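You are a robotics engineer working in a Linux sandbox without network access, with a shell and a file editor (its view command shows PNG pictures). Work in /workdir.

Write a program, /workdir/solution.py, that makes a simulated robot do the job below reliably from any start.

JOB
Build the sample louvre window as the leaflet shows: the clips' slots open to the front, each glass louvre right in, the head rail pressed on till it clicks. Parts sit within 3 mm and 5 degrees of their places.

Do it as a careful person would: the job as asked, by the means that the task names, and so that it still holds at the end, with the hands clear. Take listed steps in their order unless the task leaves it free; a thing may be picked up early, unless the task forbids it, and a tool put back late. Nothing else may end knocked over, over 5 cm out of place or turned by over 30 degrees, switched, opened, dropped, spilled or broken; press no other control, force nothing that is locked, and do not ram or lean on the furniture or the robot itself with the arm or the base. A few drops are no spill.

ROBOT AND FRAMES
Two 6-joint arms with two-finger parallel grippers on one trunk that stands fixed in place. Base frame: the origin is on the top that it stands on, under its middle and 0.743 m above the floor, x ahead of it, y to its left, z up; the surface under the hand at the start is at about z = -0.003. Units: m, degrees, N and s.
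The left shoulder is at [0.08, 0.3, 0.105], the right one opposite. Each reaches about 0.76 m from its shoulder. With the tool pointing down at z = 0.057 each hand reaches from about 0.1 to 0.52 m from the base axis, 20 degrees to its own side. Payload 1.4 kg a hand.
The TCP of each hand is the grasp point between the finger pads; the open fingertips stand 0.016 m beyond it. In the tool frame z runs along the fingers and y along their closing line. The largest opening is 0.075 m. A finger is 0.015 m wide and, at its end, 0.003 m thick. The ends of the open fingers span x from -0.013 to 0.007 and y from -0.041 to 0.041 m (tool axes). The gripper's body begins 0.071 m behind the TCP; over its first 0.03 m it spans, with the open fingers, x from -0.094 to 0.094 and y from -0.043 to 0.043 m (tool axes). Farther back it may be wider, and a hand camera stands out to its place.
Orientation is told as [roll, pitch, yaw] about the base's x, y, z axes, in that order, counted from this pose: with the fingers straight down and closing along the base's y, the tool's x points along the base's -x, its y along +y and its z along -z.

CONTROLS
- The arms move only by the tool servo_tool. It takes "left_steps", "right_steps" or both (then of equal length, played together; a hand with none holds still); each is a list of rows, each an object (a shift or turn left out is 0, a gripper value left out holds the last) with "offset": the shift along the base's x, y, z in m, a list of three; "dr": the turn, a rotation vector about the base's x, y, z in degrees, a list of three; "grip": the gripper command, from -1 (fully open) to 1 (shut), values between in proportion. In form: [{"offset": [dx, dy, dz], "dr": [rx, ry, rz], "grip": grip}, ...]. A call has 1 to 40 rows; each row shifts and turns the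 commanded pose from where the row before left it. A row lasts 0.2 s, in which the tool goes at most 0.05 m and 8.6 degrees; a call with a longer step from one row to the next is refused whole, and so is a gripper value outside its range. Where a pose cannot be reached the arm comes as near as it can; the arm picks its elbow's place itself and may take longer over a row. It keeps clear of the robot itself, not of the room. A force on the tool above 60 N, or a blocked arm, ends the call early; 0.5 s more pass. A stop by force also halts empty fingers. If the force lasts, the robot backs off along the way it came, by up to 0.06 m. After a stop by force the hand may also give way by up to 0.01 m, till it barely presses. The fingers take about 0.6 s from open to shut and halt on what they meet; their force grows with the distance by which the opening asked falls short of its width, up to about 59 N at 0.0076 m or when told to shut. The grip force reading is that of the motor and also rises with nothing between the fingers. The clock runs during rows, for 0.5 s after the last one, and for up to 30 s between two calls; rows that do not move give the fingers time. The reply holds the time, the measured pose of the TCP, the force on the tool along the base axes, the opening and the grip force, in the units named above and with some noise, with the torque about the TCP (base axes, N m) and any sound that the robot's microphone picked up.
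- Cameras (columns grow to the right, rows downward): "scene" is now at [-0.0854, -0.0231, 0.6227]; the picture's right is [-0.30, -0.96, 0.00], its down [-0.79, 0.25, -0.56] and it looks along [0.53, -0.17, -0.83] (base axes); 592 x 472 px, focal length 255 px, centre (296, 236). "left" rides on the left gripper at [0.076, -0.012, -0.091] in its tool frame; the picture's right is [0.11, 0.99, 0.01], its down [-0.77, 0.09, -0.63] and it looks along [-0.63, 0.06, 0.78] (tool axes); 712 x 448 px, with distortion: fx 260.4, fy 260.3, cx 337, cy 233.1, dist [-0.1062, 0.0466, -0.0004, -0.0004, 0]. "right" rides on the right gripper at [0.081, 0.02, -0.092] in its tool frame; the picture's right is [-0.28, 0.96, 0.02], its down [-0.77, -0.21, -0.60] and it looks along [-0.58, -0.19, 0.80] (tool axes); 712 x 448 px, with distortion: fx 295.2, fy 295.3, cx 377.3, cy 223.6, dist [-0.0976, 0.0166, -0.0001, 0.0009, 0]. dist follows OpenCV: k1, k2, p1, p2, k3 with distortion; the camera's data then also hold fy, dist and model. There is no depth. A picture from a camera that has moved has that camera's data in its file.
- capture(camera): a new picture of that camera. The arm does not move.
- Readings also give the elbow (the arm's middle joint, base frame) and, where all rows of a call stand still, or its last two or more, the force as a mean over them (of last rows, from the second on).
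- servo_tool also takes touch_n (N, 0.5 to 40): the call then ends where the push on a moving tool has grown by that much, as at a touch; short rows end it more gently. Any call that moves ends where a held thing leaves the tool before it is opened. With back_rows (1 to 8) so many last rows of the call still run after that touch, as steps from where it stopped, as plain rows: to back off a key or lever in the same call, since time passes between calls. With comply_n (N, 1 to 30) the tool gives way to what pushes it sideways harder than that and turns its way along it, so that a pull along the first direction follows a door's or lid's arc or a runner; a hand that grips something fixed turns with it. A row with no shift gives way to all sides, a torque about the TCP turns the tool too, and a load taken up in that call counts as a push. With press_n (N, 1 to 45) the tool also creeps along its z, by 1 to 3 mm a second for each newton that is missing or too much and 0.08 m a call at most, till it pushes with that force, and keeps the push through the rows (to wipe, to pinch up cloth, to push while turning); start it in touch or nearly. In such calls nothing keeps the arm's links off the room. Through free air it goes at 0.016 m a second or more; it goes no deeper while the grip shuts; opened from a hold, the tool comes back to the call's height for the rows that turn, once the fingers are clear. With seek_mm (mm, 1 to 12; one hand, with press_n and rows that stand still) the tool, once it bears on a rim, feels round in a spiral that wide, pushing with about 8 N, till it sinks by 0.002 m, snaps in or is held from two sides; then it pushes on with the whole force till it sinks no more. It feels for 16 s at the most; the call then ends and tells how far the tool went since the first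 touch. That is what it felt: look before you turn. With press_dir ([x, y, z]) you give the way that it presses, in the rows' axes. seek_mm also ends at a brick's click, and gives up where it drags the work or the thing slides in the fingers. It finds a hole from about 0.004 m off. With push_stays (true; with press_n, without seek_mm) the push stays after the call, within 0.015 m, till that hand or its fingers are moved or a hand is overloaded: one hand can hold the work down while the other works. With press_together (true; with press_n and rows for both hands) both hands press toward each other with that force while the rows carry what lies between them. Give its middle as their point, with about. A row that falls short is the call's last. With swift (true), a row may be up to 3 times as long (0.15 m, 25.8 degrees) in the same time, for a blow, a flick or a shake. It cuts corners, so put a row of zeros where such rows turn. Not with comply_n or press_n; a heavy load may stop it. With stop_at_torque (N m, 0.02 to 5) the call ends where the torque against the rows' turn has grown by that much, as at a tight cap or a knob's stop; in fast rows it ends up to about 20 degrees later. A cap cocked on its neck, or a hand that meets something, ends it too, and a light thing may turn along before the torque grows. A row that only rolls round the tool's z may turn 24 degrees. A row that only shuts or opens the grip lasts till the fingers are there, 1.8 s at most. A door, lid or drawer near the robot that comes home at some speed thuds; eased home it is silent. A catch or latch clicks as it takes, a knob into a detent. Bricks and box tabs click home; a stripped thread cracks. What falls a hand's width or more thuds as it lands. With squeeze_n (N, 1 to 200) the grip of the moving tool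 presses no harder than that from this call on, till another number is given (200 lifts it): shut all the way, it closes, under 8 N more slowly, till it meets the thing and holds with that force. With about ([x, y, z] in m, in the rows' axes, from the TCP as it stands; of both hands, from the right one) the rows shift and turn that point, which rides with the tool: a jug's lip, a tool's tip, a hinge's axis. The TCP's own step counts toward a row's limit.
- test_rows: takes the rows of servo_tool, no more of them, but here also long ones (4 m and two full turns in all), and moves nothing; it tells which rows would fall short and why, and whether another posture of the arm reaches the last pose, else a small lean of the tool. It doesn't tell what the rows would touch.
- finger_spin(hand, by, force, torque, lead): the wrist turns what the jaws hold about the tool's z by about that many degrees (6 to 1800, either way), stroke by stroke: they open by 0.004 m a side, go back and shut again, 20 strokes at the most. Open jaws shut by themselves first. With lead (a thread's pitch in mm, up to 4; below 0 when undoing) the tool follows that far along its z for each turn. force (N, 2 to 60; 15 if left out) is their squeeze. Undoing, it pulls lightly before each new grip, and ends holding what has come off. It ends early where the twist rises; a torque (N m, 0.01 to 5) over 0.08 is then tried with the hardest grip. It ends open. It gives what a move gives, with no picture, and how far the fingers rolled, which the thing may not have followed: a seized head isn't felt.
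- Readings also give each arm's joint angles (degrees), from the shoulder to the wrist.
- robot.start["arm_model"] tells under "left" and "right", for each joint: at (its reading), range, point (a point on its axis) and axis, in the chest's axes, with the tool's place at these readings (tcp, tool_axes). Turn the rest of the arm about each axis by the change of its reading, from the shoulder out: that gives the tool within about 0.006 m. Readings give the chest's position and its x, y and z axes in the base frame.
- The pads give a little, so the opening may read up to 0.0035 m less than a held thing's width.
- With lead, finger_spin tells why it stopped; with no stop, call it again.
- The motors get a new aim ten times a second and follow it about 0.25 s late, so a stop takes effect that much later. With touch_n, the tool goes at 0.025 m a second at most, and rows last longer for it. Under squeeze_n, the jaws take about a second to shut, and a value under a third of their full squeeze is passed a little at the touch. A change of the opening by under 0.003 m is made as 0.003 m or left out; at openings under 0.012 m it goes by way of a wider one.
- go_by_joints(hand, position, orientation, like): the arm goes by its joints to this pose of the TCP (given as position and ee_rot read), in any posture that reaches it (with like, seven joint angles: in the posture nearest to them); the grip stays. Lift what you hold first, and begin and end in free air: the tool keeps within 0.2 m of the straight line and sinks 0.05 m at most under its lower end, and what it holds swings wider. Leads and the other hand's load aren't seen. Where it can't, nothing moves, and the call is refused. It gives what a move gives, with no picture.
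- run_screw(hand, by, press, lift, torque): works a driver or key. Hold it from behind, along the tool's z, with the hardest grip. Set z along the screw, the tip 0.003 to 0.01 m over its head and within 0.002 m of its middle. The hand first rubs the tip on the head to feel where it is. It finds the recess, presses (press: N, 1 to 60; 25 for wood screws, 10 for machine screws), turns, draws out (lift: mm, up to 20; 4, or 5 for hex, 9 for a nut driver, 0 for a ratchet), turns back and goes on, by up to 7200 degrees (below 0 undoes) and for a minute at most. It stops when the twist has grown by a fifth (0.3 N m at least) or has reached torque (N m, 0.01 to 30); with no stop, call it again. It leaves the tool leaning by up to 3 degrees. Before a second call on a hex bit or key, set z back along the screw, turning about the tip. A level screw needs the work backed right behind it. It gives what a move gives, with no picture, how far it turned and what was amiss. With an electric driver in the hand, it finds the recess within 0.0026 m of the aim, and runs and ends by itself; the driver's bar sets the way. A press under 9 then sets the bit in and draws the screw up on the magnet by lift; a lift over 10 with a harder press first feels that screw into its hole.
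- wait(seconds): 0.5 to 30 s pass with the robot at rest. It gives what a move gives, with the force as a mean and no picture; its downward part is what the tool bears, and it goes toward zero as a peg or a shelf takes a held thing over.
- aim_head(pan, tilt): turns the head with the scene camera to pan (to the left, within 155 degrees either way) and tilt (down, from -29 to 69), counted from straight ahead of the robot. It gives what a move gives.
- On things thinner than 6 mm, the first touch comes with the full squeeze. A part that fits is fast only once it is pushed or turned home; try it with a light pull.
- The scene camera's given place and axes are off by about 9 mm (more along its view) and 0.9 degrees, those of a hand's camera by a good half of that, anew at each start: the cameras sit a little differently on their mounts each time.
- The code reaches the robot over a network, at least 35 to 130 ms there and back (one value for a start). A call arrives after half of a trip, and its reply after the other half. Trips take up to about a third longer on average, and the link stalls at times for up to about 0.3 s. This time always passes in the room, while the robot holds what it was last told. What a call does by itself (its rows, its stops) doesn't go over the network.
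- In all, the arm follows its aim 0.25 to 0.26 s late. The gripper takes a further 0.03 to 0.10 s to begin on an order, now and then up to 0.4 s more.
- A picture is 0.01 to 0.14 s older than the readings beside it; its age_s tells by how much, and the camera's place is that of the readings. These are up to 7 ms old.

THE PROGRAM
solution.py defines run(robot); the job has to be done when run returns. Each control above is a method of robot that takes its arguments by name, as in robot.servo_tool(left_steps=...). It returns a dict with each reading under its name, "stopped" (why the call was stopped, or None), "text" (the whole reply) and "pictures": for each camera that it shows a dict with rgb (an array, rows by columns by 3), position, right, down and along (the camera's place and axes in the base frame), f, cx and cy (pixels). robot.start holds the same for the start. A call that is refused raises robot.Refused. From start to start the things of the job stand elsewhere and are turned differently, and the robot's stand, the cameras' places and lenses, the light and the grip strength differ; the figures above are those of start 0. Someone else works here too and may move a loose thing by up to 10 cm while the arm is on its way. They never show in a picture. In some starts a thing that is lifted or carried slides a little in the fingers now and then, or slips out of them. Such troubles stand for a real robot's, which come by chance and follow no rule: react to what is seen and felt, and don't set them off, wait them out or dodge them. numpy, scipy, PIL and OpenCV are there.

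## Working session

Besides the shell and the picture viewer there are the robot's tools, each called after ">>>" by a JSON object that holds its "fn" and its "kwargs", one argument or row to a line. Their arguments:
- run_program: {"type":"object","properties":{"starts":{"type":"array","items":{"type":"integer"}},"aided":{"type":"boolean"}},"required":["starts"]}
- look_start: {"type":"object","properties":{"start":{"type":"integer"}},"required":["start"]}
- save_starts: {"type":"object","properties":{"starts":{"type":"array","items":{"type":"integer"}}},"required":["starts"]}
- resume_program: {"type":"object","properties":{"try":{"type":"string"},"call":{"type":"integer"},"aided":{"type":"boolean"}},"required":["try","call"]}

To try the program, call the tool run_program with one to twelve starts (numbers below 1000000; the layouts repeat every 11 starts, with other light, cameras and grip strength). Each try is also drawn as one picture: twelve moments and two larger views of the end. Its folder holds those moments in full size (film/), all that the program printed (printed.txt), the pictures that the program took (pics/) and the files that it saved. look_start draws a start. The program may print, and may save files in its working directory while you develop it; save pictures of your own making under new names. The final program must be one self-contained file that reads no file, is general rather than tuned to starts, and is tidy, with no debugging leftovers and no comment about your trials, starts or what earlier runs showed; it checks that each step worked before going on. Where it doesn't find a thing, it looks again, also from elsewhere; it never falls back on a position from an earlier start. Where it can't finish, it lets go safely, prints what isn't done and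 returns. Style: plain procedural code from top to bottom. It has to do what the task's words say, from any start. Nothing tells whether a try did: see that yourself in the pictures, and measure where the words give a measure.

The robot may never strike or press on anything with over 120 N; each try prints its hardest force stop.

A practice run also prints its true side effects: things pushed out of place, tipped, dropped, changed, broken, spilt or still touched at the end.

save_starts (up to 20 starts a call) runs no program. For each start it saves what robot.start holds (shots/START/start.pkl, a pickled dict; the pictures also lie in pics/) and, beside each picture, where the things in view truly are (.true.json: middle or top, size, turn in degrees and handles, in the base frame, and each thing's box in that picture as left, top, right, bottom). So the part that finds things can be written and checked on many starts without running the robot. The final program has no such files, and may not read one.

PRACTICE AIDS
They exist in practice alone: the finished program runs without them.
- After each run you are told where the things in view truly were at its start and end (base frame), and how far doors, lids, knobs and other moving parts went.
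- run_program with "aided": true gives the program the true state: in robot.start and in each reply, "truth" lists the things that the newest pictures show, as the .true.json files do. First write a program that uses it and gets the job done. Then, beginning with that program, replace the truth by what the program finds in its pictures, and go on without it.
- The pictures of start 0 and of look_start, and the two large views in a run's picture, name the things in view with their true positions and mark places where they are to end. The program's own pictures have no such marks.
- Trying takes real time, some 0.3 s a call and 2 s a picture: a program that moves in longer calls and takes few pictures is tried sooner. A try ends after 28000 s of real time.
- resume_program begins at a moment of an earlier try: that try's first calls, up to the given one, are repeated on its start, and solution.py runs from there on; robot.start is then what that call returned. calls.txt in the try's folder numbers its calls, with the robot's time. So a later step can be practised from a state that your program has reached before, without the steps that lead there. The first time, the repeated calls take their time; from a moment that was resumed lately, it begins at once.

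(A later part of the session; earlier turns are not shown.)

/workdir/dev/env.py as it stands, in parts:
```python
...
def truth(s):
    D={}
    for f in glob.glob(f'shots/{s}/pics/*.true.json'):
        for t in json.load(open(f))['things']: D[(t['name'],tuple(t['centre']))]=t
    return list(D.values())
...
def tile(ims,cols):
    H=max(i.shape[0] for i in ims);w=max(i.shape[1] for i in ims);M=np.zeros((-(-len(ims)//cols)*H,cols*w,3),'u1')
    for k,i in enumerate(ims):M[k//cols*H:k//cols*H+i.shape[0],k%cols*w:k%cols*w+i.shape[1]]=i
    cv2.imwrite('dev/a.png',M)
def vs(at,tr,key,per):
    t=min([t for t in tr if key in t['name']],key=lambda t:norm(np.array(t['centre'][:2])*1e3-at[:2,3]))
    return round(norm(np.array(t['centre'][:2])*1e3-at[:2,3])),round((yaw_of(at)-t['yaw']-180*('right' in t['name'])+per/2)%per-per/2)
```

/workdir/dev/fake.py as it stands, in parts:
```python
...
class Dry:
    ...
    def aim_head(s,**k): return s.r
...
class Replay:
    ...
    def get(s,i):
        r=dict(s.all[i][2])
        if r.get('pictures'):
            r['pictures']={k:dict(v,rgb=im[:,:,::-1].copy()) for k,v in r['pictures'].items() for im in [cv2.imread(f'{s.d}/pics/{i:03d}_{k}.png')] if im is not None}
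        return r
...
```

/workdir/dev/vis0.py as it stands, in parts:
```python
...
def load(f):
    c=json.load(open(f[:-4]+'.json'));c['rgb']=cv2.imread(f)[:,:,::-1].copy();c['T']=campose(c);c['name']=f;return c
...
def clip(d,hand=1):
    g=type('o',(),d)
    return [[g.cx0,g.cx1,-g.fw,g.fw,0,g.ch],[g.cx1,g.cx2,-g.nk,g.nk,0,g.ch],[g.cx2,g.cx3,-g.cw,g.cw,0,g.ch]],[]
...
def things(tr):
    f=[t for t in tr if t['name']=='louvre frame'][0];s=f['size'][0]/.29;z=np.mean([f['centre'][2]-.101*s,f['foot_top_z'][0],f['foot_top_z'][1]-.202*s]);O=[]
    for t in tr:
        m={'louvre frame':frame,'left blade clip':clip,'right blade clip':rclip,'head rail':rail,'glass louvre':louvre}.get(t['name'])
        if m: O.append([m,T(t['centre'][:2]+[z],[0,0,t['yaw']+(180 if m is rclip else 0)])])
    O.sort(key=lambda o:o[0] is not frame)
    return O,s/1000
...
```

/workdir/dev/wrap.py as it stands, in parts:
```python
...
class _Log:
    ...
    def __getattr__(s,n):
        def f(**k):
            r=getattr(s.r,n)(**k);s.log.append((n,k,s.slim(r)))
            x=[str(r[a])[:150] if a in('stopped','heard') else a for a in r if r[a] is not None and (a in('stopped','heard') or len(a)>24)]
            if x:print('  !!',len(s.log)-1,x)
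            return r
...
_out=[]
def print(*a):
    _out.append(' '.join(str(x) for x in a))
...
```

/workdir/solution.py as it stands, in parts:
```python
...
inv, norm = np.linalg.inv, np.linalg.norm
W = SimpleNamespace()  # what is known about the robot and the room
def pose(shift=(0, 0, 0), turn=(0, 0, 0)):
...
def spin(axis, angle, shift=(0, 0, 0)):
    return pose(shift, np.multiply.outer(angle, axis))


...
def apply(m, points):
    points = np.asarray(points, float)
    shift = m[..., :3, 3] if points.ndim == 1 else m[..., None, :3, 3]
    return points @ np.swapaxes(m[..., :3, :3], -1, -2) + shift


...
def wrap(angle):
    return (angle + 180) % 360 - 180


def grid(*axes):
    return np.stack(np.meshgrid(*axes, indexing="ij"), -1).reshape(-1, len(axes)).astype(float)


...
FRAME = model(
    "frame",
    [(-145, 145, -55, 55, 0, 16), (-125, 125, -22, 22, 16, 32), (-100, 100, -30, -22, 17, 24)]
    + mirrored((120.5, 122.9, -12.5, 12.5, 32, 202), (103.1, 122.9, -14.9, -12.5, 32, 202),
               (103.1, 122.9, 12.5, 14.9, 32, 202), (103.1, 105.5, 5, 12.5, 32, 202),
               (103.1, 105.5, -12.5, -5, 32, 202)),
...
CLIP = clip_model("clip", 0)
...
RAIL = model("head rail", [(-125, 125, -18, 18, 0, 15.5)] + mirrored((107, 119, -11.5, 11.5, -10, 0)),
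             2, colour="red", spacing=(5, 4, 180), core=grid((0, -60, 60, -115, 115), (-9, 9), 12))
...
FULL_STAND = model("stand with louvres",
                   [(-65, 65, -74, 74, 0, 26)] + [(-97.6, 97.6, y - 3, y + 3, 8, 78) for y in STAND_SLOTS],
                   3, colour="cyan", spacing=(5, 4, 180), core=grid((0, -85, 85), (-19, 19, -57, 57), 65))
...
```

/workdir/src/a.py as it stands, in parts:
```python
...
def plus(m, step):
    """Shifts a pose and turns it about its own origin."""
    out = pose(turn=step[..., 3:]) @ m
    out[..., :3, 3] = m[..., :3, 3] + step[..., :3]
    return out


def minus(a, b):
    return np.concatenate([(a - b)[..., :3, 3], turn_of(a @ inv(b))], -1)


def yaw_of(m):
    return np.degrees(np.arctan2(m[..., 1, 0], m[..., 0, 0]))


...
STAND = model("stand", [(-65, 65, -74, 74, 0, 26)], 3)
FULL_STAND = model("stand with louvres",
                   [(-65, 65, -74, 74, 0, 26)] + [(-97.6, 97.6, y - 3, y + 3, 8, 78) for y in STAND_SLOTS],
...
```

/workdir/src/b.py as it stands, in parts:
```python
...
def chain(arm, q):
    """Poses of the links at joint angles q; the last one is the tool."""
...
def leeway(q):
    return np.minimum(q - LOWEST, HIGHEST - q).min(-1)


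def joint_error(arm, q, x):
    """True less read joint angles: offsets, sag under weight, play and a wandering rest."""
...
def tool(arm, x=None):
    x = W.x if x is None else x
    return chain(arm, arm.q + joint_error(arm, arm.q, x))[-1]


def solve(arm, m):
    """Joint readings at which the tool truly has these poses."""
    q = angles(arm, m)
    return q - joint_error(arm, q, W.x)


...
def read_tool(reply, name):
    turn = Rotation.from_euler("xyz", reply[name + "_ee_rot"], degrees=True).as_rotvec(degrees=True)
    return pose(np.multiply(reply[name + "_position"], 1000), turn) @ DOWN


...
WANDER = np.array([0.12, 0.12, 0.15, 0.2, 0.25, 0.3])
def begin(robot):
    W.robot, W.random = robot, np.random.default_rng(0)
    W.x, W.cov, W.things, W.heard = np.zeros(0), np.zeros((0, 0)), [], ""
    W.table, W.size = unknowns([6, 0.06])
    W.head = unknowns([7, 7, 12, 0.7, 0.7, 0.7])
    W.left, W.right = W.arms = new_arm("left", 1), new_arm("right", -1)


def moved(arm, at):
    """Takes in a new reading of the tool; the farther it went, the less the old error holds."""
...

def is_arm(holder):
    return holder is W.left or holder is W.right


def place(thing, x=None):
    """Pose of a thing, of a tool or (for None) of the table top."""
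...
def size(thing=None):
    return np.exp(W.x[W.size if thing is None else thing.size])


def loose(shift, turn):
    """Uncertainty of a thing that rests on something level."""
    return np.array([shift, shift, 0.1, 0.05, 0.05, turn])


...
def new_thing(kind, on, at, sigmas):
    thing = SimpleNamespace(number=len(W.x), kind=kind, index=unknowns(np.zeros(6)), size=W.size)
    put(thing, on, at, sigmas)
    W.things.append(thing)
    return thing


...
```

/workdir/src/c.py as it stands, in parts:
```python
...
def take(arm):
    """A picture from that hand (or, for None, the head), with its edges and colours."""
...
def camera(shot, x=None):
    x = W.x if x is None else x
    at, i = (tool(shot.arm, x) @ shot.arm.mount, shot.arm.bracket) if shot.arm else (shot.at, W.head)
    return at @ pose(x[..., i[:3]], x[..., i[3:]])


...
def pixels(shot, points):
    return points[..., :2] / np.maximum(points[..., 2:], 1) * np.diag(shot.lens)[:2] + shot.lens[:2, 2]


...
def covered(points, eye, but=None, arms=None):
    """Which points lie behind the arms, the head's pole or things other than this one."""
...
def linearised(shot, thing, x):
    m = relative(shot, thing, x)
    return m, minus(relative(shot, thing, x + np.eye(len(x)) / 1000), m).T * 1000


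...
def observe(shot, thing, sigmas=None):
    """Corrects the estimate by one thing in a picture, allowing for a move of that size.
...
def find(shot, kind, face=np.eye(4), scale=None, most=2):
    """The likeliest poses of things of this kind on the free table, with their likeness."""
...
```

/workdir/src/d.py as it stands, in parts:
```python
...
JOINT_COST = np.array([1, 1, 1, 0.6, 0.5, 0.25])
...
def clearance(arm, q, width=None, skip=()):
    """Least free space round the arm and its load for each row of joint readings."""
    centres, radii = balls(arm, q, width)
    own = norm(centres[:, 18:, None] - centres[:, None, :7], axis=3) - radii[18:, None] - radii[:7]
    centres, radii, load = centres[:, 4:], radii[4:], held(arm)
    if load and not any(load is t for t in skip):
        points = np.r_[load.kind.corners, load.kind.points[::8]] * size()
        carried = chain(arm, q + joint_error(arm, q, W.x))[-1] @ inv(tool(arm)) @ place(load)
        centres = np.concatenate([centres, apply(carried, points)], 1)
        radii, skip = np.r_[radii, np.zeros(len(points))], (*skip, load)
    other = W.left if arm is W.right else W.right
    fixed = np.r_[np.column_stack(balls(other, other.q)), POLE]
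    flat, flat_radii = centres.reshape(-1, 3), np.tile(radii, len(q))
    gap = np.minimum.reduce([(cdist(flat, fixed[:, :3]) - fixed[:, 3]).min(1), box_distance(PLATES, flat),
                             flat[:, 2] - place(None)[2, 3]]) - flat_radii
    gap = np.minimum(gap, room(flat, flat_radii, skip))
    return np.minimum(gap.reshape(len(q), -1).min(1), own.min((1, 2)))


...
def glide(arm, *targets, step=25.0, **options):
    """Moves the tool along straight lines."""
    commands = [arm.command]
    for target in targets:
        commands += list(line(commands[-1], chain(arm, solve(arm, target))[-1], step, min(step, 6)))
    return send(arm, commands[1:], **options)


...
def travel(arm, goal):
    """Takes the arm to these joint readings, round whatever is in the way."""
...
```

```bash
cd /workdir; cat >> src/d.py <<'E'


def aloft(arm, bearing, reach, height, tilt):
    """A tool pose in the arm's own upright plane, with the fingers tilted outward."""
    return spin(Z, bearing, arm.shoulder * (1, 1, 0)) @ spin(Y, 180 - tilt, (reach, 0, height))


def rest(arm):
    return travel(arm, solve(arm, aloft(arm, 5 if arm is W.right else -15, 260, 360, 52)))


def look(arm, target, distance, side=Z, cone=50, thing=None, whim=5):
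    """A picture of a point, taken by that hand from about that distance and side, or None."""
    lenses = pose(turn=Rotation.random(6000, W.random).as_rotvec(degrees=True))
    back = apply(lenses, (0, 0.25, -0.97))
    off = np.degrees(np.arccos(np.clip(back @ side / norm(side), -1, 1)))
    lenses[:, :3, 3] = target + back * distance * W.random.uniform(0.9, 1.15, (len(back), 1))
    q = solve(arm, lenses @ inv(arm.mount))
    cost = norm((q - arm.q) * JOINT_COST, axis=1) / 2 + off + whim * W.random.random(len(q))
    order = np.argsort(cost)
    for i in order[((leeway(q) > 4) & (off < cone))[order]][:150]:
        if clearance(arm, q[[i]])[0] > 25 and not covered(
                target + grid((-10, 10), (-10, 10), 10), lenses[i, :3, 3], thing, [other_arm(arm)]).any():
            if travel(arm, q[i]):
                return take(arm)
    return None
E
python - <<'E'
s=open('/workdir/src/d.py').read()
s=s.replace("other = W.left if arm is W.right else W.right","other = other_arm(arm)")
open('/workdir/src/d.py','w').write(s)
s=open('/workdir/src/b.py').read()
s=s.replace("def is_arm(","def other_arm(arm):\n    return W.left if arm is W.right else W.right\n\n\ndef is_arm(")
open('/workdir/src/b.py','w').write(s)
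E
cat > src/e.py <<'E'


# ------------------------------------------------------------------ finding the things


class Trouble(Exception):
    """A step that can't be done."""


def of_kind(*kinds):
    return [t for t in W.things if any(t.kind is kind for kind in kinds)]


def middle(thing):
    return apply(place(thing), thing.kind.middle * size(thing))


def raise_arms():
    for arm in W.arms:
        x, y, _ = tool(arm)[:3, 3] - arm.shoulder
        glide(arm, *[aloft(arm, np.degrees(np.arctan2(y, x)), np.hypot(x, y), height, tilt)
                     for height, tilt in ((160, 8), (240, 28), (360, 52))])
        rest(arm)
E
cat > dev/t3.py <<'E'

def run(robot):
    begin(robot);raise_arms()
    robot.aim_head(pan=-15,tilt=55)
    shot=take(None)
    for kind in (FRAME,FULL_STAND,RAIL):
        observe(shot,new_thing(kind,None,find(shot,kind)[0][1],loose(20,4)))
    frame,stand,rail=W.things
    hints=[m[:3,3] for a,m in find(shot,CLIP,most=10) if a>.35]
    def study(shot):
        if shot is None: print('no view');return
        for t in W.things: observe(shot,t)
    for arm in W.arms:
        for i in range(5):
            study(look(arm,middle(frame),330,cone=75,thing=frame,whim=3000))
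        if arm is W.left:
            study(look(arm,middle(stand),250,thing=stand));study(look(arm,middle(stand),200,thing=stand,whim=300));rest(arm)
    study(look(arm,middle(rail),300,thing=rail))
    near=[]
    for p in hints:
        if any(norm(p-n)<80 for n in near):continue
        near.append(p);study(look(arm,p,220))
    rest(arm)
E
cat >> dev/wrap.py <<'E'
def trace(shot,t,f,su):
    print('   #%d %s %s%d m%.2f n%d s%.0f'%(len(W.robot.log)-1,shot.arm.name[0] if shot.arm else 's',t.kind.name[:7],t.number,f.match,f.count,su))
E
cat > dev/mk.sh <<'E'
cat src/*.py "$@" dev/wrap.py > solution.py
E
sh dev/mk.sh dev/t3.py; python -c "
exec(open('dev/fake.py').read())
import time;t=time.time();R=Dry(24);R.log=[]
import solution;solution.run(R);print(time.time()-t,solution._out.count('no view'))"
```

```text
9.94524335861206 0
```

>>> {"fn": "run_program", "kwargs": {
  "starts": [22,26,29,31,32],
  "aided": true
}}

```text
start 22: the program ran to its end; ended at 122 s after 45 calls; force stops 0; side effects: none; picture: runs/011_start22/film.png
truly, at the start (base frame, m): louvre frame middle [0.321, -0.163, 0.094], turned -155.0 degrees; left blade clip middle [0.518, -0.406, 0.016], turned -76.0 degrees; right blade clip middle [0.069, -0.081, 0.016], turned 124.0 degrees; glass louvre middle [0.33, 0.125, 0.038], turned 129.0 degrees; left blade clip middle [0.12, -0.133, 0.016], turned 130.0 degrees; right blade clip middle [0.395, -0.431, 0.016], turned -87.0 degrees; glass louvre middle [0.301, 0.102, 0.038], turned 129.0 degrees; left blade clip middle [0.107, 0.095, 0.016], turned -42.0 degrees; right blade clip middle [0.165, -0.047, 0.016], turned -6.0 degrees; glass louvre middle [0.273, 0.079, 0.038], turned 129.0 degrees; left blade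 clip middle [0.415, -0.51, 0.016], turned 135.0 degrees; right blade clip middle [0.367, -0.327, 0.016], turned 93.0 degrees; glass louvre middle [0.245, 0.056, 0.038], turned 129.0 degrees; head rail middle [0.605, -0.337, 0.009], turned 111.0 degrees; blade stand middle [0.287, 0.09, 0.009], turned 129.0 degrees; leaflet middle [0.264, -0.601, 0.129], turned 128.0 degrees
truly, at the end (base frame, m): louvre frame middle [0.321, -0.163, 0.094], turned -155.0 degrees; left blade clip middle [0.518, -0.406, 0.016], turned -76.0 degrees; right blade clip middle [0.069, -0.081, 0.016], turned 124.0 degrees; glass louvre middle [0.33, 0.125, 0.038], turned 129.0 degrees; left blade clip middle [0.12, -0.133, 0.016], turned 130.0 degrees; right blade clip middle [0.395, -0.431, 0.016], turned -87.0 degrees; glass louvre middle [0.301, 0.102, 0.038], turned 129.0 degrees; left blade clip middle [0.107, 0.095, 0.016], turned -42.0 degrees; right blade clip middle [0.165, -0.047, 0.016], turned -6.0 degrees; glass louvre middle [0.273, 0.079, 0.038], turned 129.0 degrees; left blade clip middle [0.415, -0.51, 0.016], turned 135.0 degrees; right blade clip middle [0.367, -0.327, 0.016], turned 93.0 degrees; glass louvre middle [0.245, 0.056, 0.038], turned 129.0 degrees; head rail middle [0.605, -0.337, 0.009], turned 111.0 degrees; blade stand middle [0.287, 0.09, 0.009], turned 129.0 degrees; leaflet middle [0.264, -0.601, 0.129], turned 128.0 degrees

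start 26: the program ran to its end; ended at 126 s after 51 calls; force stops 0; side effects: none; picture: runs/011_start26/film.png
truly, at the start (base frame, m): louvre frame middle [0.426, -0.136, 0.106], turned -148.0 degrees; left blade clip middle [0.116, -0.092, 0.02], turned -83.0 degrees; right blade clip middle [0.424, -0.289, 0.02], turned 97.0 degrees; glass louvre middle [0.33, 0.216, 0.045], turned 124.0 degrees; left blade clip middle [0.198, 0.036, 0.02], turned -73.0 degrees; right blade clip middle [0.489, -0.412, 0.02], turned -38.0 degrees; glass louvre middle [0.297, 0.193, 0.045], turned 124.0 degrees; left blade clip middle [0.238, -0.051, 0.02], turned -46.0 degrees; right blade clip middle [0.584, -0.377, 0.02], turned -58.0 degrees; glass louvre middle [0.264, 0.17, 0.045], turned 124.0 degrees; left blade clip middle [0.366, -0.002, 0.02], turned 127.0 degrees; right blade clip middle [0.544, -0.475, 0.02], turned -73.0 degrees; glass louvre middle [0.23, 0.147, 0.045], turned 124.0 degrees; head rail middle [0.661, -0.315, 0.012], turned 97.0 degrees; blade stand middle [0.28, 0.181, 0.013], turned 124.0 degrees; leaflet middle [0.378, -0.553, 0.131], turned 125.0 degrees
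truly, at the end (base frame, m): louvre frame middle [0.426, -0.136, 0.106], turned -148.0 degrees; left blade clip middle [0.116, -0.092, 0.02], turned -83.0 degrees; right blade clip middle [0.424, -0.289, 0.02], turned 97.0 degrees; glass louvre middle [0.33, 0.216, 0.045], turned 124.0 degrees; left blade clip middle [0.198, 0.036, 0.02], turned -73.0 degrees; right blade clip middle [0.489, -0.412, 0.02], turned -38.0 degrees; glass louvre middle [0.297, 0.193, 0.045], turned 124.0 degrees; left blade clip middle [0.238, -0.051, 0.02], turned -46.0 degrees; right blade clip middle [0.584, -0.377, 0.02], turned -58.0 degrees; glass louvre middle [0.264, 0.17, 0.045], turned 124.0 degrees; left blade clip middle [0.366, -0.002, 0.02], turned 127.0 degrees; right blade clip middle [0.544, -0.475, 0.02], turned -73.0 degrees; glass louvre middle [0.23, 0.147, 0.045], turned 124.0 degrees; head rail middle [0.661, -0.315, 0.012], turned 97.0 degrees; blade stand middle [0.28, 0.181, 0.013], turned 124.0 degrees; leaflet middle [0.379, -0.554, 0.131], turned 125.0 degrees

start 29: the program ran to its end; ended at 112 s after 44 calls; force stops 0; side effects: none; picture: runs/011_start29/film.png
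truly, at the start (base frame, m): louvre frame middle [0.442, -0.13, 0.108], turned -134.0 degrees; left blade clip middle [0.526, -0.267, 0.021], turned 68.0 degrees; right blade clip middle [0.267, -0.16, 0.021], turned 174.0 degrees; glass louvre middle [0.308, 0.221, 0.046], turned 141.0 degrees; left blade clip middle [0.657, -0.392, 0.021], turned 129.0 degrees; right blade clip middle [0.548, -0.378, 0.021], turned -124.0 degrees; glass louvre middle [0.282, 0.189, 0.046], turned 141.0 degrees; left blade clip middle [0.348, -0.082, 0.021], turned -56.0 degrees; right blade clip middle [0.598, -0.311, 0.021], turned -42.0 degrees; glass louvre middle [0.256, 0.158, 0.046], turned 141.0 degrees; left blade clip middle [0.265, 0.017, 0.021], turned -48.0 degrees; right blade clip middle [0.174, -0.023, 0.021], turned 135.0 degrees; glass louvre middle [0.231, 0.126, 0.046], turned 141.0 degrees; head rail middle [0.71, -0.16, 0.013], turned 177.0 degrees; blade stand middle [0.269, 0.174, 0.014], turned 141.0 degrees; leaflet middle [0.415, -0.509, 0.128], turned 133.0 degrees
truly, at the end (base frame, m): louvre frame middle [0.442, -0.13, 0.108], turned -134.0 degrees; left blade clip middle [0.526, -0.267, 0.021], turned 68.0 degrees; right blade clip middle [0.267, -0.16, 0.021], turned 174.0 degrees; glass louvre middle [0.308, 0.221, 0.046], turned 141.0 degrees; left blade clip middle [0.657, -0.392, 0.021], turned 129.0 degrees; right blade clip middle [0.548, -0.378, 0.021], turned -124.0 degrees; glass louvre middle [0.282, 0.189, 0.046], turned 141.0 degrees; left blade clip middle [0.348, -0.082, 0.021], turned -56.0 degrees; right blade clip middle [0.598, -0.311, 0.021], turned -42.0 degrees; glass louvre middle [0.256, 0.158, 0.046], turned 141.0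 degrees; left blade clip middle [0.265, 0.017, 0.021], turned -48.0 degrees; right blade clip middle [0.174, -0.023, 0.021], turned 135.0 degrees; glass louvre middle [0.231, 0.126, 0.046], turned 141.0 degrees; head rail middle [0.71, -0.16, 0.013], turned 177.0 degrees; blade stand middle [0.269, 0.174, 0.014], turned 141.0 degrees; leaflet middle [0.361, -0.587, 0.128], turned 139.0 degrees

start 31: the program ran to its end; ended at 132 s after 50 calls; force stops 0; side effects: none; picture: runs/011_start31/film.png
truly, at the start (base frame, m): louvre frame middle [0.399, -0.141, 0.087], turned 71.0 degrees; left blade clip middle [0.586, -0.157, 0.012], turned 168.0 degrees; right blade clip middle [0.209, -0.006, 0.012], turned 146.0 degrees; glass louvre middle [0.274, 0.23, 0.034], turned 144.0 degrees; left blade clip middle [0.149, 0.048, 0.012], turned 148.0 degrees; right blade clip middle [0.772, -0.285, 0.012], turned 159.0 degrees; glass louvre middle [0.253, 0.201, 0.034], turned 144.0 degrees; left blade clip middle [0.224, -0.122, 0.012], turned 132.0 degrees; right blade clip middle [0.672, -0.31, 0.012], turned 130.0 degrees; glass louvre middle [0.232, 0.173, 0.034], turned 144.0 degrees; left blade clip middle [0.325, -0.032, 0.012], turned 135.0 degrees; right blade clip middle [0.556, -0.361, 0.012], turned 145.0 degrees; glass louvre middle [0.212, 0.144, 0.034], turned 144.0 degrees; head rail middle [0.711, -0.089, 0.006], turned 158.0 degrees; leaflet middle [0.453, -0.487, 0.123], turned 143.0 degrees; blade stand middle [0.243, 0.187, 0.006], turned 144.0 degrees
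truly, at the end (base frame, m): louvre frame middle [0.399, -0.141, 0.087], turned 71.0 degrees; left blade clip middle [0.586, -0.157, 0.012], turned 168.0 degrees; right blade clip middle [0.209, -0.006, 0.012], turned 146.0 degrees; glass louvre middle [0.274, 0.23, 0.034], turned 144.0 degrees; left blade clip middle [0.149, 0.048, 0.012], turned 148.0 degrees; right blade clip middle [0.772, -0.285, 0.012], turned 159.0 degrees; glass louvre middle [0.253, 0.201, 0.034], turned 144.0 degrees; left blade clip middle [0.224, -0.122, 0.012], turned 132.0 degrees; right blade clip middle [0.672, -0.31, 0.012], turned 130.0 degrees; glass louvre middle [0.232, 0.173, 0.034], turned 144.0 degrees; left blade clip middle [0.325, -0.032, 0.012], turned 135.0 degrees; right blade clip middle [0.556, -0.361, 0.012], turned 145.0 degrees; glass louvre middle [0.212, 0.144, 0.034], turned 144.0 degrees; head rail middle [0.711, -0.089, 0.006], turned 158.0 degrees; blade stand middle [0.243, 0.187, 0.006], turned 144.0 degrees; leaflet middle [0.442, -0.507, 0.123], turned 144.0 degrees

start 32: the program ran to its end; ended at 149 s after 44 calls; force stops 0; side effects: none; picture: runs/011_start32/film.png
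truly, at the start (base frame, m): louvre frame middle [0.426, -0.134, 0.099], turned 63.0 degrees; left blade clip middle [0.666, -0.35, 0.016], turned -27.0 degrees; right blade clip middle [0.703, -0.272, 0.016], turned -43.0 degrees; glass louvre middle [0.374, 0.205, 0.039], turned 157.0 degrees; left blade clip middle [0.243, 0.011, 0.016], turned -24.0 degrees; right blade clip middle [0.178, 0.122, 0.016], turned 0.0 degrees; glass louvre middle [0.359, 0.169, 0.039], turned 157.0 degrees; left blade clip middle [0.064, -0.09, 0.016], turned 166.0 degrees; right blade clip middle [0.626, -0.221, 0.016], turned 28.0 degrees; glass louvre middle [0.343, 0.133, 0.039], turned 157.0 degrees; left blade clip middle [0.249, -0.111, 0.016], turned -171.0 degrees; right blade clip middle [0.565, -0.303, 0.016], turned 152.0 degrees; glass louvre middle [0.328, 0.097, 0.039], turned 157.0 degrees; head rail middle [0.751, -0.153, 0.008], turned 112.0 degrees; blade stand middle [0.351, 0.151, 0.009], turned 157.0 degrees; leaflet middle [0.568, -0.527, 0.127], turned 134.0 degrees
truly, at the end (base frame, m): louvre frame middle [0.426, -0.134, 0.099], turned 63.0 degrees; left blade clip middle [0.666, -0.35, 0.016], turned -27.0 degrees; right blade clip middle [0.703, -0.272, 0.016], turned -43.0 degrees; glass louvre middle [0.374, 0.205, 0.039], turned 157.0 degrees; left blade clip middle [0.243, 0.011, 0.016], turned -24.0 degrees; right blade clip middle [0.178, 0.122, 0.016], turned 0.0 degrees; glass louvre middle [0.359, 0.169, 0.039], turned 157.0 degrees; left blade clip middle [0.064, -0.09, 0.016], turned 166.0 degrees; right blade clip middle [0.626, -0.221, 0.016], turned 28.0 degrees; glass louvre middle [0.343, 0.133, 0.039], turned 157.0 degrees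; left blade clip middle [0.249, -0.111, 0.016], turned -171.0 degrees; right blade clip middle [0.565, -0.303, 0.016], turned 152.0 degrees; glass louvre middle [0.328, 0.097, 0.039], turned 157.0 degrees; head rail middle [0.751, -0.153, 0.008], turned 112.0 degrees; blade stand middle [0.351, 0.151, 0.009], turned 157.0 degrees
```

```bash
cd /workdir; for s in 22 26 29 31 32; do grep frame runs/010_start$s/out.txt | awk '{printf "%s%s/%s ", $2, substr($4,3), $6}'; tail -1 runs/010_start$s/out.txt; grep -v '#' runs/010_start$s/out.txt | head -5 | grep -v cpu; done
```

```text
grep: runs/010_start22/out.txt: No such file or directory
tail: cannot open 'runs/010_start22/out.txt' for reading: No such file or directory
grep: runs/010_start22/out.txt: No such file or directory
grep: runs/010_start26/out.txt: No such file or directory
tail: cannot open 'runs/010_start26/out.txt' for reading: No such file or directory
grep: runs/010_start26/out.txt: No such file or directory
grep: runs/010_start29/out.txt: No such file or directory
tail: cannot open 'runs/010_start29/out.txt' for reading: No such file or directory
grep: runs/010_start29/out.txt: No such file or directory
grep: runs/010_start31/out.txt: No such file or directory
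tail: cannot open 'runs/010_start31/out.txt' for reading: No such file or directory
grep: runs/010_start31/out.txt: No such file or directory
grep: runs/010_start32/out.txt: No such file or directory
tail: cannot open 'runs/010_start32/out.txt' for reading: No such file or directory
grep: runs/010_start32/out.txt: No such file or directory
```

```bash
cd /workdir; for s in 22 26 29 31 32; do grep frame runs/011_start$s/out.txt | awk '{printf "%s%s/%s ", $2, substr($4,3), $6}'; tail -1 runs/011_start$s/out.txt; grep -v '#' runs/011_start$s/out.txt | head -5 | grep -v cpu; done
cat > dev/v3.py <<'E'
exec(open('dev/env.py').read())
exec(open('dev/t3.py').read())
_take=take;ims=[];tops=[]
def take(arm):
    global last
    if last and last.arm:
        for a,m in find(last,CLIP,most=5):
            d=norm(camera(last)[:3,3]-m[:3,3])
            if d<450 and a>.25:
                t=new_thing(CLIP,None,m,loose(3,3));e,sl=linearised(last,t,W.x);f=fit(last,t,e,sl@W.cov@sl.T+MODEL_ERROR);W.things.pop();W.x=W.x[:-6];W.cov=W.cov[:-6,:-6]
                v=vs(m,tr,'clip',360)
                if f:rec.append((a,f.match,d,*v))
                if f and v[0]<10 and abs(v[1])<10:
                    nm=min([t for t in tr if 'clip' in t['name']],key=lambda t:norm(np.array(t['centre'][:2])*1e3-m[:2,3]))['name'][0]
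                    g=pixels(last,apply(f.pose,grid(np.arange(-2,20,.25),np.arange(-12,12,.25),20))).reshape(88,96,2).astype('f4')
                    tops.append((nm,d,inv(f.pose)[:3,3],cv2.remap(last.tone,g,None,cv2.INTER_CUBIC),last.lens[0,0]))
    if arm=='end':return
    last=_take(arm);return last
_look=look
def look(arm,*a,**k):
    global last
    take('end');last=None
    while R.all[len(R.log)][0]!='capture':
        r=R.all[len(R.log)][2];R.log.append(0)
        for each in W.arms:moved(each,read_tool(r,each.name))
    return take(arm)
def rest(arm):pass
def raise_arms():
    while R.all[len(R.log)][0]=='servo_tool':
        r=R.all[len(R.log)][2];R.log.append(0)
        for each in W.arms:moved(each,read_tool(r,each.name))
rec=[]
for s in(22,26,29,31,32):
    R=Replay(f'011_start{s}');tr=truth(s);last=None
    try:run(R)
    except (End,IndexError):pass
    f=[t for t in tr if 'frame' in t['name']][0]
    print(s,[vs(place(t),tr,k,180) for t,k in zip(W.things,('frame','stand','rail'))],round(size()-f['size'][0]/.29,3),round(place(None)[2,3]-f['foot_top_z'][0]*1e3,1))
    for a in W.arms:print('  ',W.x[a.offset].round(1),W.x[a.sag][1:4],W.x[a.play],W.x[a.bracket].round(1))
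print(np.sqrt(np.diag(W.cov))[a.bracket])
rec=np.array(rec);ok=(rec[:,3]<10)&(abs(rec[:,4])<10);print('good',ok.sum(),np.percentile(rec[ok],[5,25,50,95],axis=0));b=rec[~ok];print(len(b),b[np.argsort(-b[:,0])[:8]])
pickle.dump(tops,open('dev/tops.pkl','wb'))
tops.sort(key=lambda t:t[1])
tile([np.clip(t[3][:,:,::-1]**2*150/np.median(t[3])**2,0,255).astype('u1') for k in 'lr' for t in [t for t in tops if t[0]==k][::2][:14]],14)
E
python dev/v3.py
```

```text
s.69/s4 l.66/s10 l.67/s4 l.71/s3 l.68/s2 l.67/s2 l.61/s2 l.72/s3 r.67/s3 r.59/s2 r.68/s5 r.61/s6 r.55/s1 r.87/s4 r.76/s2 r.68/s4 r.51/s2 r.53/s1 cpu 12 real 95 calls 46
  !! 1 ["left joints allow a turn about the tool's z of"]
  !! 2 ["left joints allow a turn about the tool's z of"]
  !! 3 ["right joints allow a turn about the tool's z of"]
  !! 4 ["right joints allow a turn about the tool's z of"]
  !! 7 ["left joints allow a turn about the tool's z of"]
s.73/s4 l.69/s3 l.62/s1 l.69/s1 l.66/s2 l.69/s3 l.55/s6 l.54/s4 r.64/s3 r.49/s4 r.50/s3 r.60/s5 r.50/s2 r.54/s6 r.52/s7 r.53/s3 r.55/s3 r.57/s4 r.62/s12 cpu 12 real 99 calls 52
  !! 1 ["left joints allow a turn about the tool's z of"]
  !! 2 ["left joints allow a turn about the tool's z of"]
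  !! 3 ["right joints allow a turn about the tool's z of"]
  !! 4 ["right joints allow a turn about the tool's z of"]
  !! 7 ["left joints allow a turn about the tool's z of"]
s.81/s3 l.76/s4 l.72/s1 l.76/s1 l.77/s3 l.71/s1 l.66/s6 l.73/s4 r.62/s2 r.57/s2 r.53/s19 r.56/s19 r.58/s2 r.60/s10 r.72/s6 r.37/s1 r.53/s7 cpu 12 real 86 calls 45
  !! 1 ["left joints allow a turn about the tool's z of"]
  !! 2 ["left joints allow a turn about the tool's z of"]
  !! 3 ["right joints allow a turn about the tool's z of"]
  !! 4 ["right joints allow a turn about the tool's z of"]
  !! 7 ["left joints allow a turn about the tool's z of"]
s.78/s2 l.68/s7 l.78/s2 l.76/s3 l.79/s2 l.75/s3 l.77/s13 l.81/s12 r.76/s12 r.55/s5 r.56/s5 r.64/s7 r.73/s6 r.66/s9 r.61/s12 r.60/s2 r.61/s6 r.65/s8 r.67/s9 cpu 15 real 105 calls 51
  !! 1 ["left joints allow a turn about the tool's z of"]
  !! 2 ["left joints allow a turn about the tool's z of"]
  !! 3 ["right joints allow a turn about the tool's z of"]
  !! 4 ["right joints allow a turn about the tool's z of"]
  !! 7 ["left joints allow a turn about the tool's z of"]
s.82/s2 l.67/s6 l.64/s1 l.62/s11 l.58/s3 l.65/s14 l.73/s15 l.82/s16 r.74/s14 r.69/s7 r.68/s4 r.74/s3 r.63/s3 r.66/s1 r.70/s9 r.62/s14 r.63/s2 cpu 14 real 105 calls 45
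  !! 1 ["left joints allow a turn about the tool's z of"]
  !! 2 ["left joints allow a turn about the tool's z of"]
  !! 3 ["right joints allow a turn about the tool's z of"]
  !! 4 ["right joints allow a turn about the tool's z of"]
  !! 7 ["left joints allow a turn about the tool's z of"][ WARN:0@0.393] global loadsave.cpp:275 findDecoder imread_('runs/011_start22/pics/006_scene.png'): can't open/read file: check file path/integrity
Traceback (most recent call last):
  File "/workdir/dev/v3.py", line 35, in <module>
    try:run(R)
        ~~~^^^
  File "<string>", line 5, in run
  File "/workdir/dev/v3.py", line 18, in take
    last=_take(arm);return last
  File "src/c.py", line 9, in take
    picture = W.robot.capture(camera=name)["pictures"][name]
              ~~~~~~~~~~~~~~~~~~~~~~~~~~~~~~~~~~~~~~~~^^^^^^
KeyError: 'scene'
```

View /workdir/dev/a.png

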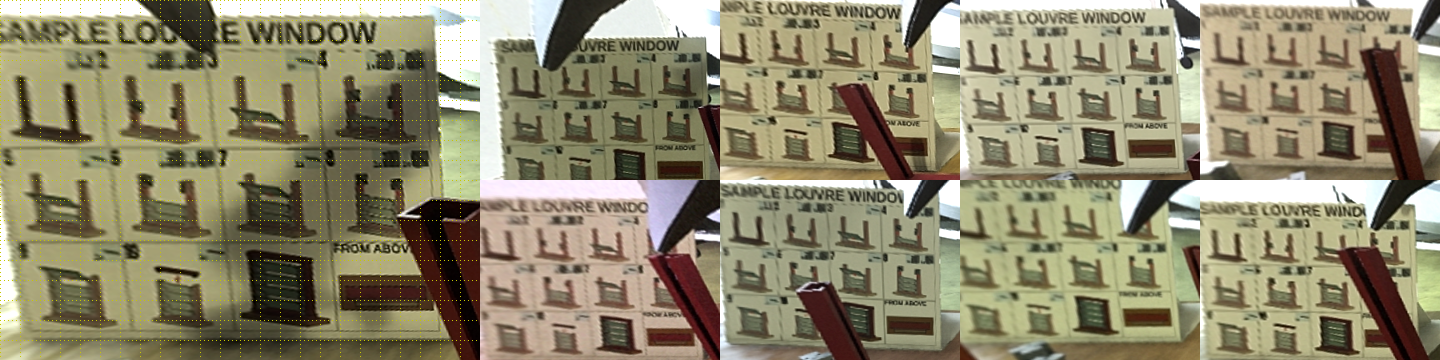

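```bash
cd /workdir; ls runs/011_start22/pics | grep png | tr '\n' ' ' | cut -c1-200; sed -n 4,9p runs/011_start22/calls.txt; python - <<'E'
s=open('dev/fake.py').read()
s=s.replace("for im in [cv2.imread(f'{s.d}/pics/{i:03d}_{k}.png')]","for im in [cv2.imread(sorted(glob.glob(f'{s.d}/pics/*_{k}.png'),key=lambda f:(len(f),f))[sum(k in (e[2].get('pictures') or ()) for e in s.all[:i])])]")
open('dev/fake.py','w').write(s)
s=open('dev/wrap.py').read()
s=s.replace("or len(a)>24)]","or len(a)>24 and 'allow a turn' not in a)]")
open('dev/wrap.py','w').write(s)
E
python dev/v3.py
```

```text
000_left.png 000_right.png 000_scene.png 008_scene.png 011_left.png 014_left.png 017_left.png 021_left.png 023_left.png 026_left.png 028_left.png 033_right.png 036_right.png 039_right.png 042_right.pn
4 10.2 s servo_tool
5 11.4 s aim_head
6 11.5 s capture
7 21.3 s servo_tool
8 21.4 s capture
9 27.8 s servo_tool
22 [(4, 0), (4, 0), (5, 0)] 0.0 1.1
   [-0.  -0.3 -0.4 -0.8  0.5 -2.3] [-0.04 -0.01  0.01] [ 0.12  0.08  0.01  0.01  0.07 -0.05] [-3.9  3.1  6.7 -0.6  0.4  0.3]
   [ 0.4 -0.7  0.1 -1.   2.4  2.7] [-0.   -0.02  0.  ] [ 0.13  0.1  -0.06  0.12 -0.08  0.13] [ 2.5  3.5 -6.  -0.4 -0.2 -0.2]
26 [(2, 0), (3, 0), (1, 0)] 0.003 1.2
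   [-0.2 -0.7  0.6 -0.1 -0.4  0.4] [-0.06 -0.01 -0.  ] [ 0.06  0.09  0.15  0.07 -0.04  0.07] [ 2.3  3.9  3.5 -0.2 -0.1 -0.2]
   [-0.9 -0.3 -0.1  0.5 -2.1  0.8] [-0.04 -0.04 -0.01] [ 0.17  0.07 -0.02 -0.01 -0.11 -0.03] [ 0.   4.5  0.  -0.2  0.6  0.4]
29 [(11, -1), (4, -1), (15, -2)] -0.003 1.7
   [-1.  -0.4 -0.5  0.5  0.1 -1. ] [-0.02 -0.01  0.01] [ 0.1   0.1  -0.05  0.05  0.06  0.07] [ 3.1  2.6 -5.9 -0.4 -0.1 -0.2]
   [-1.1 -0.1 -0.3  2.6 -0.  -0.5] [-0.07 -0.   -0.01] [ 0.06  0.04  0.05  0.01 -0.02  0.02] [-3.8  1.   5.   0.4  0.1  0.2]
31 [(7, -1), (4, 0), (10, 0)] 0.01 -6.3
   [-1.1  0.8 -1.7  0.8 -3.7  2.7] [-0.02 -0.04  0.03] [ 0.07  0.19 -0.27 -0.09  0.   -0.01] [ 3.6  0.8  3.2  0.  -0.   0. ]
   [ 0.8 -0.3  0.  -1.   3.2 -3.6] [-0.05 -0.    0.  ] [ 0.06  0.18  0.   -0.06 -0.11  0.06] [ 3.   0.8 -2.4  0.4  0.1 -0.2]
32 [(7, 1), (8, 2), (15, 1)] -0.0 0.1
   [ 2.1  0.3  0.2  2.1  1.2 -0.1] [-0.06  0.03  0.02] [ 0.18  0.14  0.14  0.08 -0.09  0.03] [ 3.1 -2.2  0.6  0.1  0.6  0.4]
   [ 2.5 -0.5 -0.2 -1.6  3.6  2.8] [-0.02  0.01  0.  ] [ 0.13 -0.14  0.01 -0.04  0.03 -0.01] [ 1.9 -0.8 -6.8  0.4  0.   0.1]
[0.91 0.44 0.72 0.09 0.24 0.32]
good 136 [[  0.4    0.63 210.     1.    -2.  ]
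 [  0.54   0.7  252.84   3.    -1.  ]
 [  0.61   0.73 318.42   4.     0.  ]
 [  0.72   0.85 427.13   8.     2.  ]]
50 [[  0.71   0.69 236.56  16.    -2.  ]
 [  0.65   0.87 247.79  19.    -2.  ]
 [  0.65   0.63 384.63  11.     0.  ]
 [  0.64   0.63 310.62  13.    -1.  ]
 [  0.61   0.78 248.01  17.     2.  ]
 [  0.6    0.67 424.3   15.    -4.  ]
 [  0.6    0.74 223.44  16.    -1.  ]
 [  0.59   0.81 401.26  16.     1.  ]]/workdir/dev/v3.py:44: RuntimeWarning: invalid value encountered in divide
  tile([np.clip(t[3][:,:,::-1]**2*150/np.median(t[3])**2,0,255).astype('u1') for k in 'lr' for t in [t for t in tops if t[0]==k][::2][:14]],14)
/workdir/dev/v3.py:44: RuntimeWarning: invalid value encountered in cast
  tile([np.clip(t[3][:,:,::-1]**2*150/np.median(t[3])**2,0,255).astype('u1') for k in 'lr' for t in [t for t in tops if t[0]==k][::2][:14]],14)
```

```bash
cd /workdir; python - <<'E'
s=open('dev/v3.py').read()
s=s.replace("rec=[]\n","rec=[];MS={}\ndef trace(shot,t,f,su):\n    if shot.arm and f.match>.5:MS.setdefault((s,shot.arm.name),[]).append((len(R.log),t.kind.name,shot.arm.q,shot.arm.flank,shot.arm.mount,f.pose,f.information))\n")
s=s.replace("v[0]<10 and","v[0]<25 and").replace("rec[:,3]<10","rec[:,3]<25")
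s+="pickle.dump(MS,open('dev/ms.pkl','wb'))\n"
open('dev/v3.py','w').write(s)
E
python dev/v3.py 2>/dev/null| tail -12; cat > dev/v4.py <<'E'
exec(open('dev/env.py').read())
from scipy.optimize import least_squares
MS=pickle.load(open('dev/ms.pkl','rb'))
for (s,h),L in MS.items():
    if h=='left':continue
    tr=truth(s);begin(Dry(s));arm=getattr(W,h);g=lambda k:[t for t in tr if k in t['name']][0];f=g('frame');sc=f['size'][0]/.29;z=np.mean([f['centre'][2]-.101*sc,f['foot_top_z'][0],f['foot_top_z'][1]-.202*sc])*1e3
    names=['frame','stand with louvres','head rail'];O=[pose([*np.array(g(k)['centre'][:2])*1e3,z+dz*sc],[0,0,g(k)['yaw']]) for k,dz in(('frame',0),('stand',0),('rail',10))]
    ids=sorted(set(l[0] for l in L));si=np.array([ids.index(l[0]) for l in L]);oi=np.array([names.index(l[1]) for l in L])
    Q=np.array([l[2] for l in L]);arm.flank=np.array([l[3] for l in L]);M=np.array([l[5] for l in L]);U=np.array([np.linalg.cholesky(inv(inv(l[6]+1e-6*np.eye(6))+MODEL_ERROR)).T for l in L])
    for k in range(3):
        j=np.flatnonzero(oi==k)
        if len(j) and abs(wrap(yaw_of(chain(arm,Q[j[0]])[-1]@arm.mount@M[j[0]])-yaw_of(O[k])))>90:O[k]=O[k]@spin(Z,180)
    O=np.array(O);idx=np.r_[arm.offset,arm.sag,arm.play,arm.bracket];sg=np.sqrt(np.diag(W.cov))[idx]
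    for use in((0,0),(1,0),(1,1)):
        def F(p):
            x=W.x.copy();x[idx]=p[:24]*sg;q=Q+joint_error(arm,Q,x)+p[45:].reshape(-1,6)[si]*WANDER
            B=pose(arm.shoulder+p[24:27]*4*use[0],p[27:30]*.5*use[0])@pose(-arm.shoulder)
            c=B@chain(arm,q)[-1]@arm.mount@pose(x[arm.bracket[:3]],x[arm.bracket[3:]]);o=p[36:45].reshape(3,3)
            m=inv(c)@plus(O,np.c_[o[:,:2]*.3,np.zeros((3,3)),o[:,2]*.3])[oi];m[:,:3,3]/=sc*(1+.001*p[31]);m[:,2,3]*=1+p[30]*.01*use[1]
            return np.r_[p,np.einsum('nij,nj->ni',U,minus(m,M)).ravel()]
        r=least_squares(F,np.zeros(45+6*len(ids)),loss='soft_l1',f_scale=2);p=r.x;n=len(p)
        print(s,h[0],use,'cost',round(r.cost),'meas',np.sqrt((r.fun[n:]**2).mean()).round(2),'wander',np.sqrt((p[45:].reshape(-1,6)**2).mean(0)).round(1),'br',(p[18:21]*4).round(1),'base',(p[24:27]*4).round(1),p[27:29]*.5,'f%',p[30].round(1))
E
python dev/v4.py
```

```text
good 156 [[  0.4    0.6  211.25   1.    -2.  ]
 [  0.53   0.69 247.98   3.    -1.  ]
 [  0.6    0.73 310.83   5.     0.  ]
 [  0.72   0.85 424.42  16.     2.  ]]
30 [[   0.47    0.51  415.86    6.    179.  ]
 [   0.45    0.63  413.85   13.    178.  ]
 [   0.43    0.39  345.33    6.    180.  ]
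 [   0.41    0.45  234.68   26.    178.  ]
 [   0.37    0.38  339.77    6.    179.  ]
 [   0.36    0.41  425.58  243.     25.  ]
 [   0.35    0.45  392.63   14.   -177.  ]
 [   0.35    0.28  211.47    5.    179.  ]]
22 r (0, 0) cost 63 meas 0.74 wander [0.5 0.7 0.8 0.8 0.4 0.9] br [ 2.8  4.1 -6.7] base [ 0.  0. -0.] [-0. -0.] f% 0.0
22 r (1, 0) cost 41 meas 0.67 wander [0.2 0.4 0.5 0.7 0.3 0.5] br [ 2.5  3.5 -5. ] base [-1.1 -0.3 -2. ] [-0.15 -0.66] f% 0.0
22 r (1, 1) cost 40 meas 0.65 wander [0.2 0.5 0.5 0.7 0.4 0.5] br [ 2.4  3.5 -3.4] base [-0.9 -0.2 -1.7] [-0.13 -0.69] f% 0.4
26 r (0, 0) cost 80 meas 0.74 wander [1.  0.6 1.1 0.8 1.4 0.6] br [0.2 4.1 1.9] base [-0. -0. -0.] [-0.  0.] f% -0.0
26 r (1, 0) cost 57 meas 0.74 wander [0.7 0.5 0.5 0.5 0.6 0.5] br [0.  4.6 1. ] base [ 3.6 -1.8 -1.3] [-0.28 -0.53] f% -0.0
26 r (1, 1) cost 56 meas 0.74 wander [0.6 0.5 0.5 0.4 0.5 0.5] br [-0.   4.6  2.1] base [ 3.8 -1.8 -1. ] [-0.27 -0.53] f% 0.4
29 r (0, 0) cost 126 meas 0.98 wander [1.4 0.9 1.8 1.8 1.3 0.9] br [ 0.2 -2.9  8.4] base [-0. -0. -0.] [-0.  0.] f% 0.0
29 r (1, 0) cost 32 meas 0.61 wander [0.4 0.2 0.3 0.3 0.3 0.2] br [-3.8  0.6  5.6] base [12.  -1.1 -1.4] [ 0.09 -0.53] f% -0.0
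29 r (1, 1) cost 32 meas 0.61 wander [0.4 0.2 0.3 0.3 0.3 0.2] br [-3.8  0.6  5.8] base [12.  -1.1 -1.4] [ 0.09 -0.53] f% 0.0
31 r (0, 0) cost 98 meas 0.8 wander [0.6 1.7 0.5 0.8 1.3 0.7] br [ 2.9  2.5 -3.4] base [-0.  0. -0.] [-0.  0.] f% -0.0
31 r (1, 0) cost 48 meas 0.68 wander [0.5 0.7 0.5 0.7 0.6 0.4] br [ 2.2  3.1 -3.1] base [0.4 5.9 2.2] [-0.02 -0.79] f% -0.0
31 r (1, 1) cost 48 meas 0.67 wander [0.5 0.7 0.5 0.7 0.6 0.4] br [ 2.2  3.1 -2.5] base [0.5 6.  2.4] [-0.03 -0.79] f% 0.2
32 r (0, 0) cost 79 meas 0.95 wander [0.8 1.  0.4 0.5 0.6 0.8] br [ 1.5  0.7 -8.6] base [-0.  0. -0.] [-0.  0.] f% -0.0
32 r (1, 0) cost 47 meas 0.79 wander [0.5 1.  0.4 0.3 0.3 0.6] br [ 1.9 -1.6 -5.6] base [-4.3  2.4 -0.4] [ 0.29 -0.73] f% 0.0
32 r (1, 1) cost 45 meas 0.77 wander [0.5 1.  0.4 0.4 0.3 0.6] br [ 2.  -1.6 -4. ] base [-4.1  2.7 -0.3] [ 0.25 -0.73] f% 0.4
```

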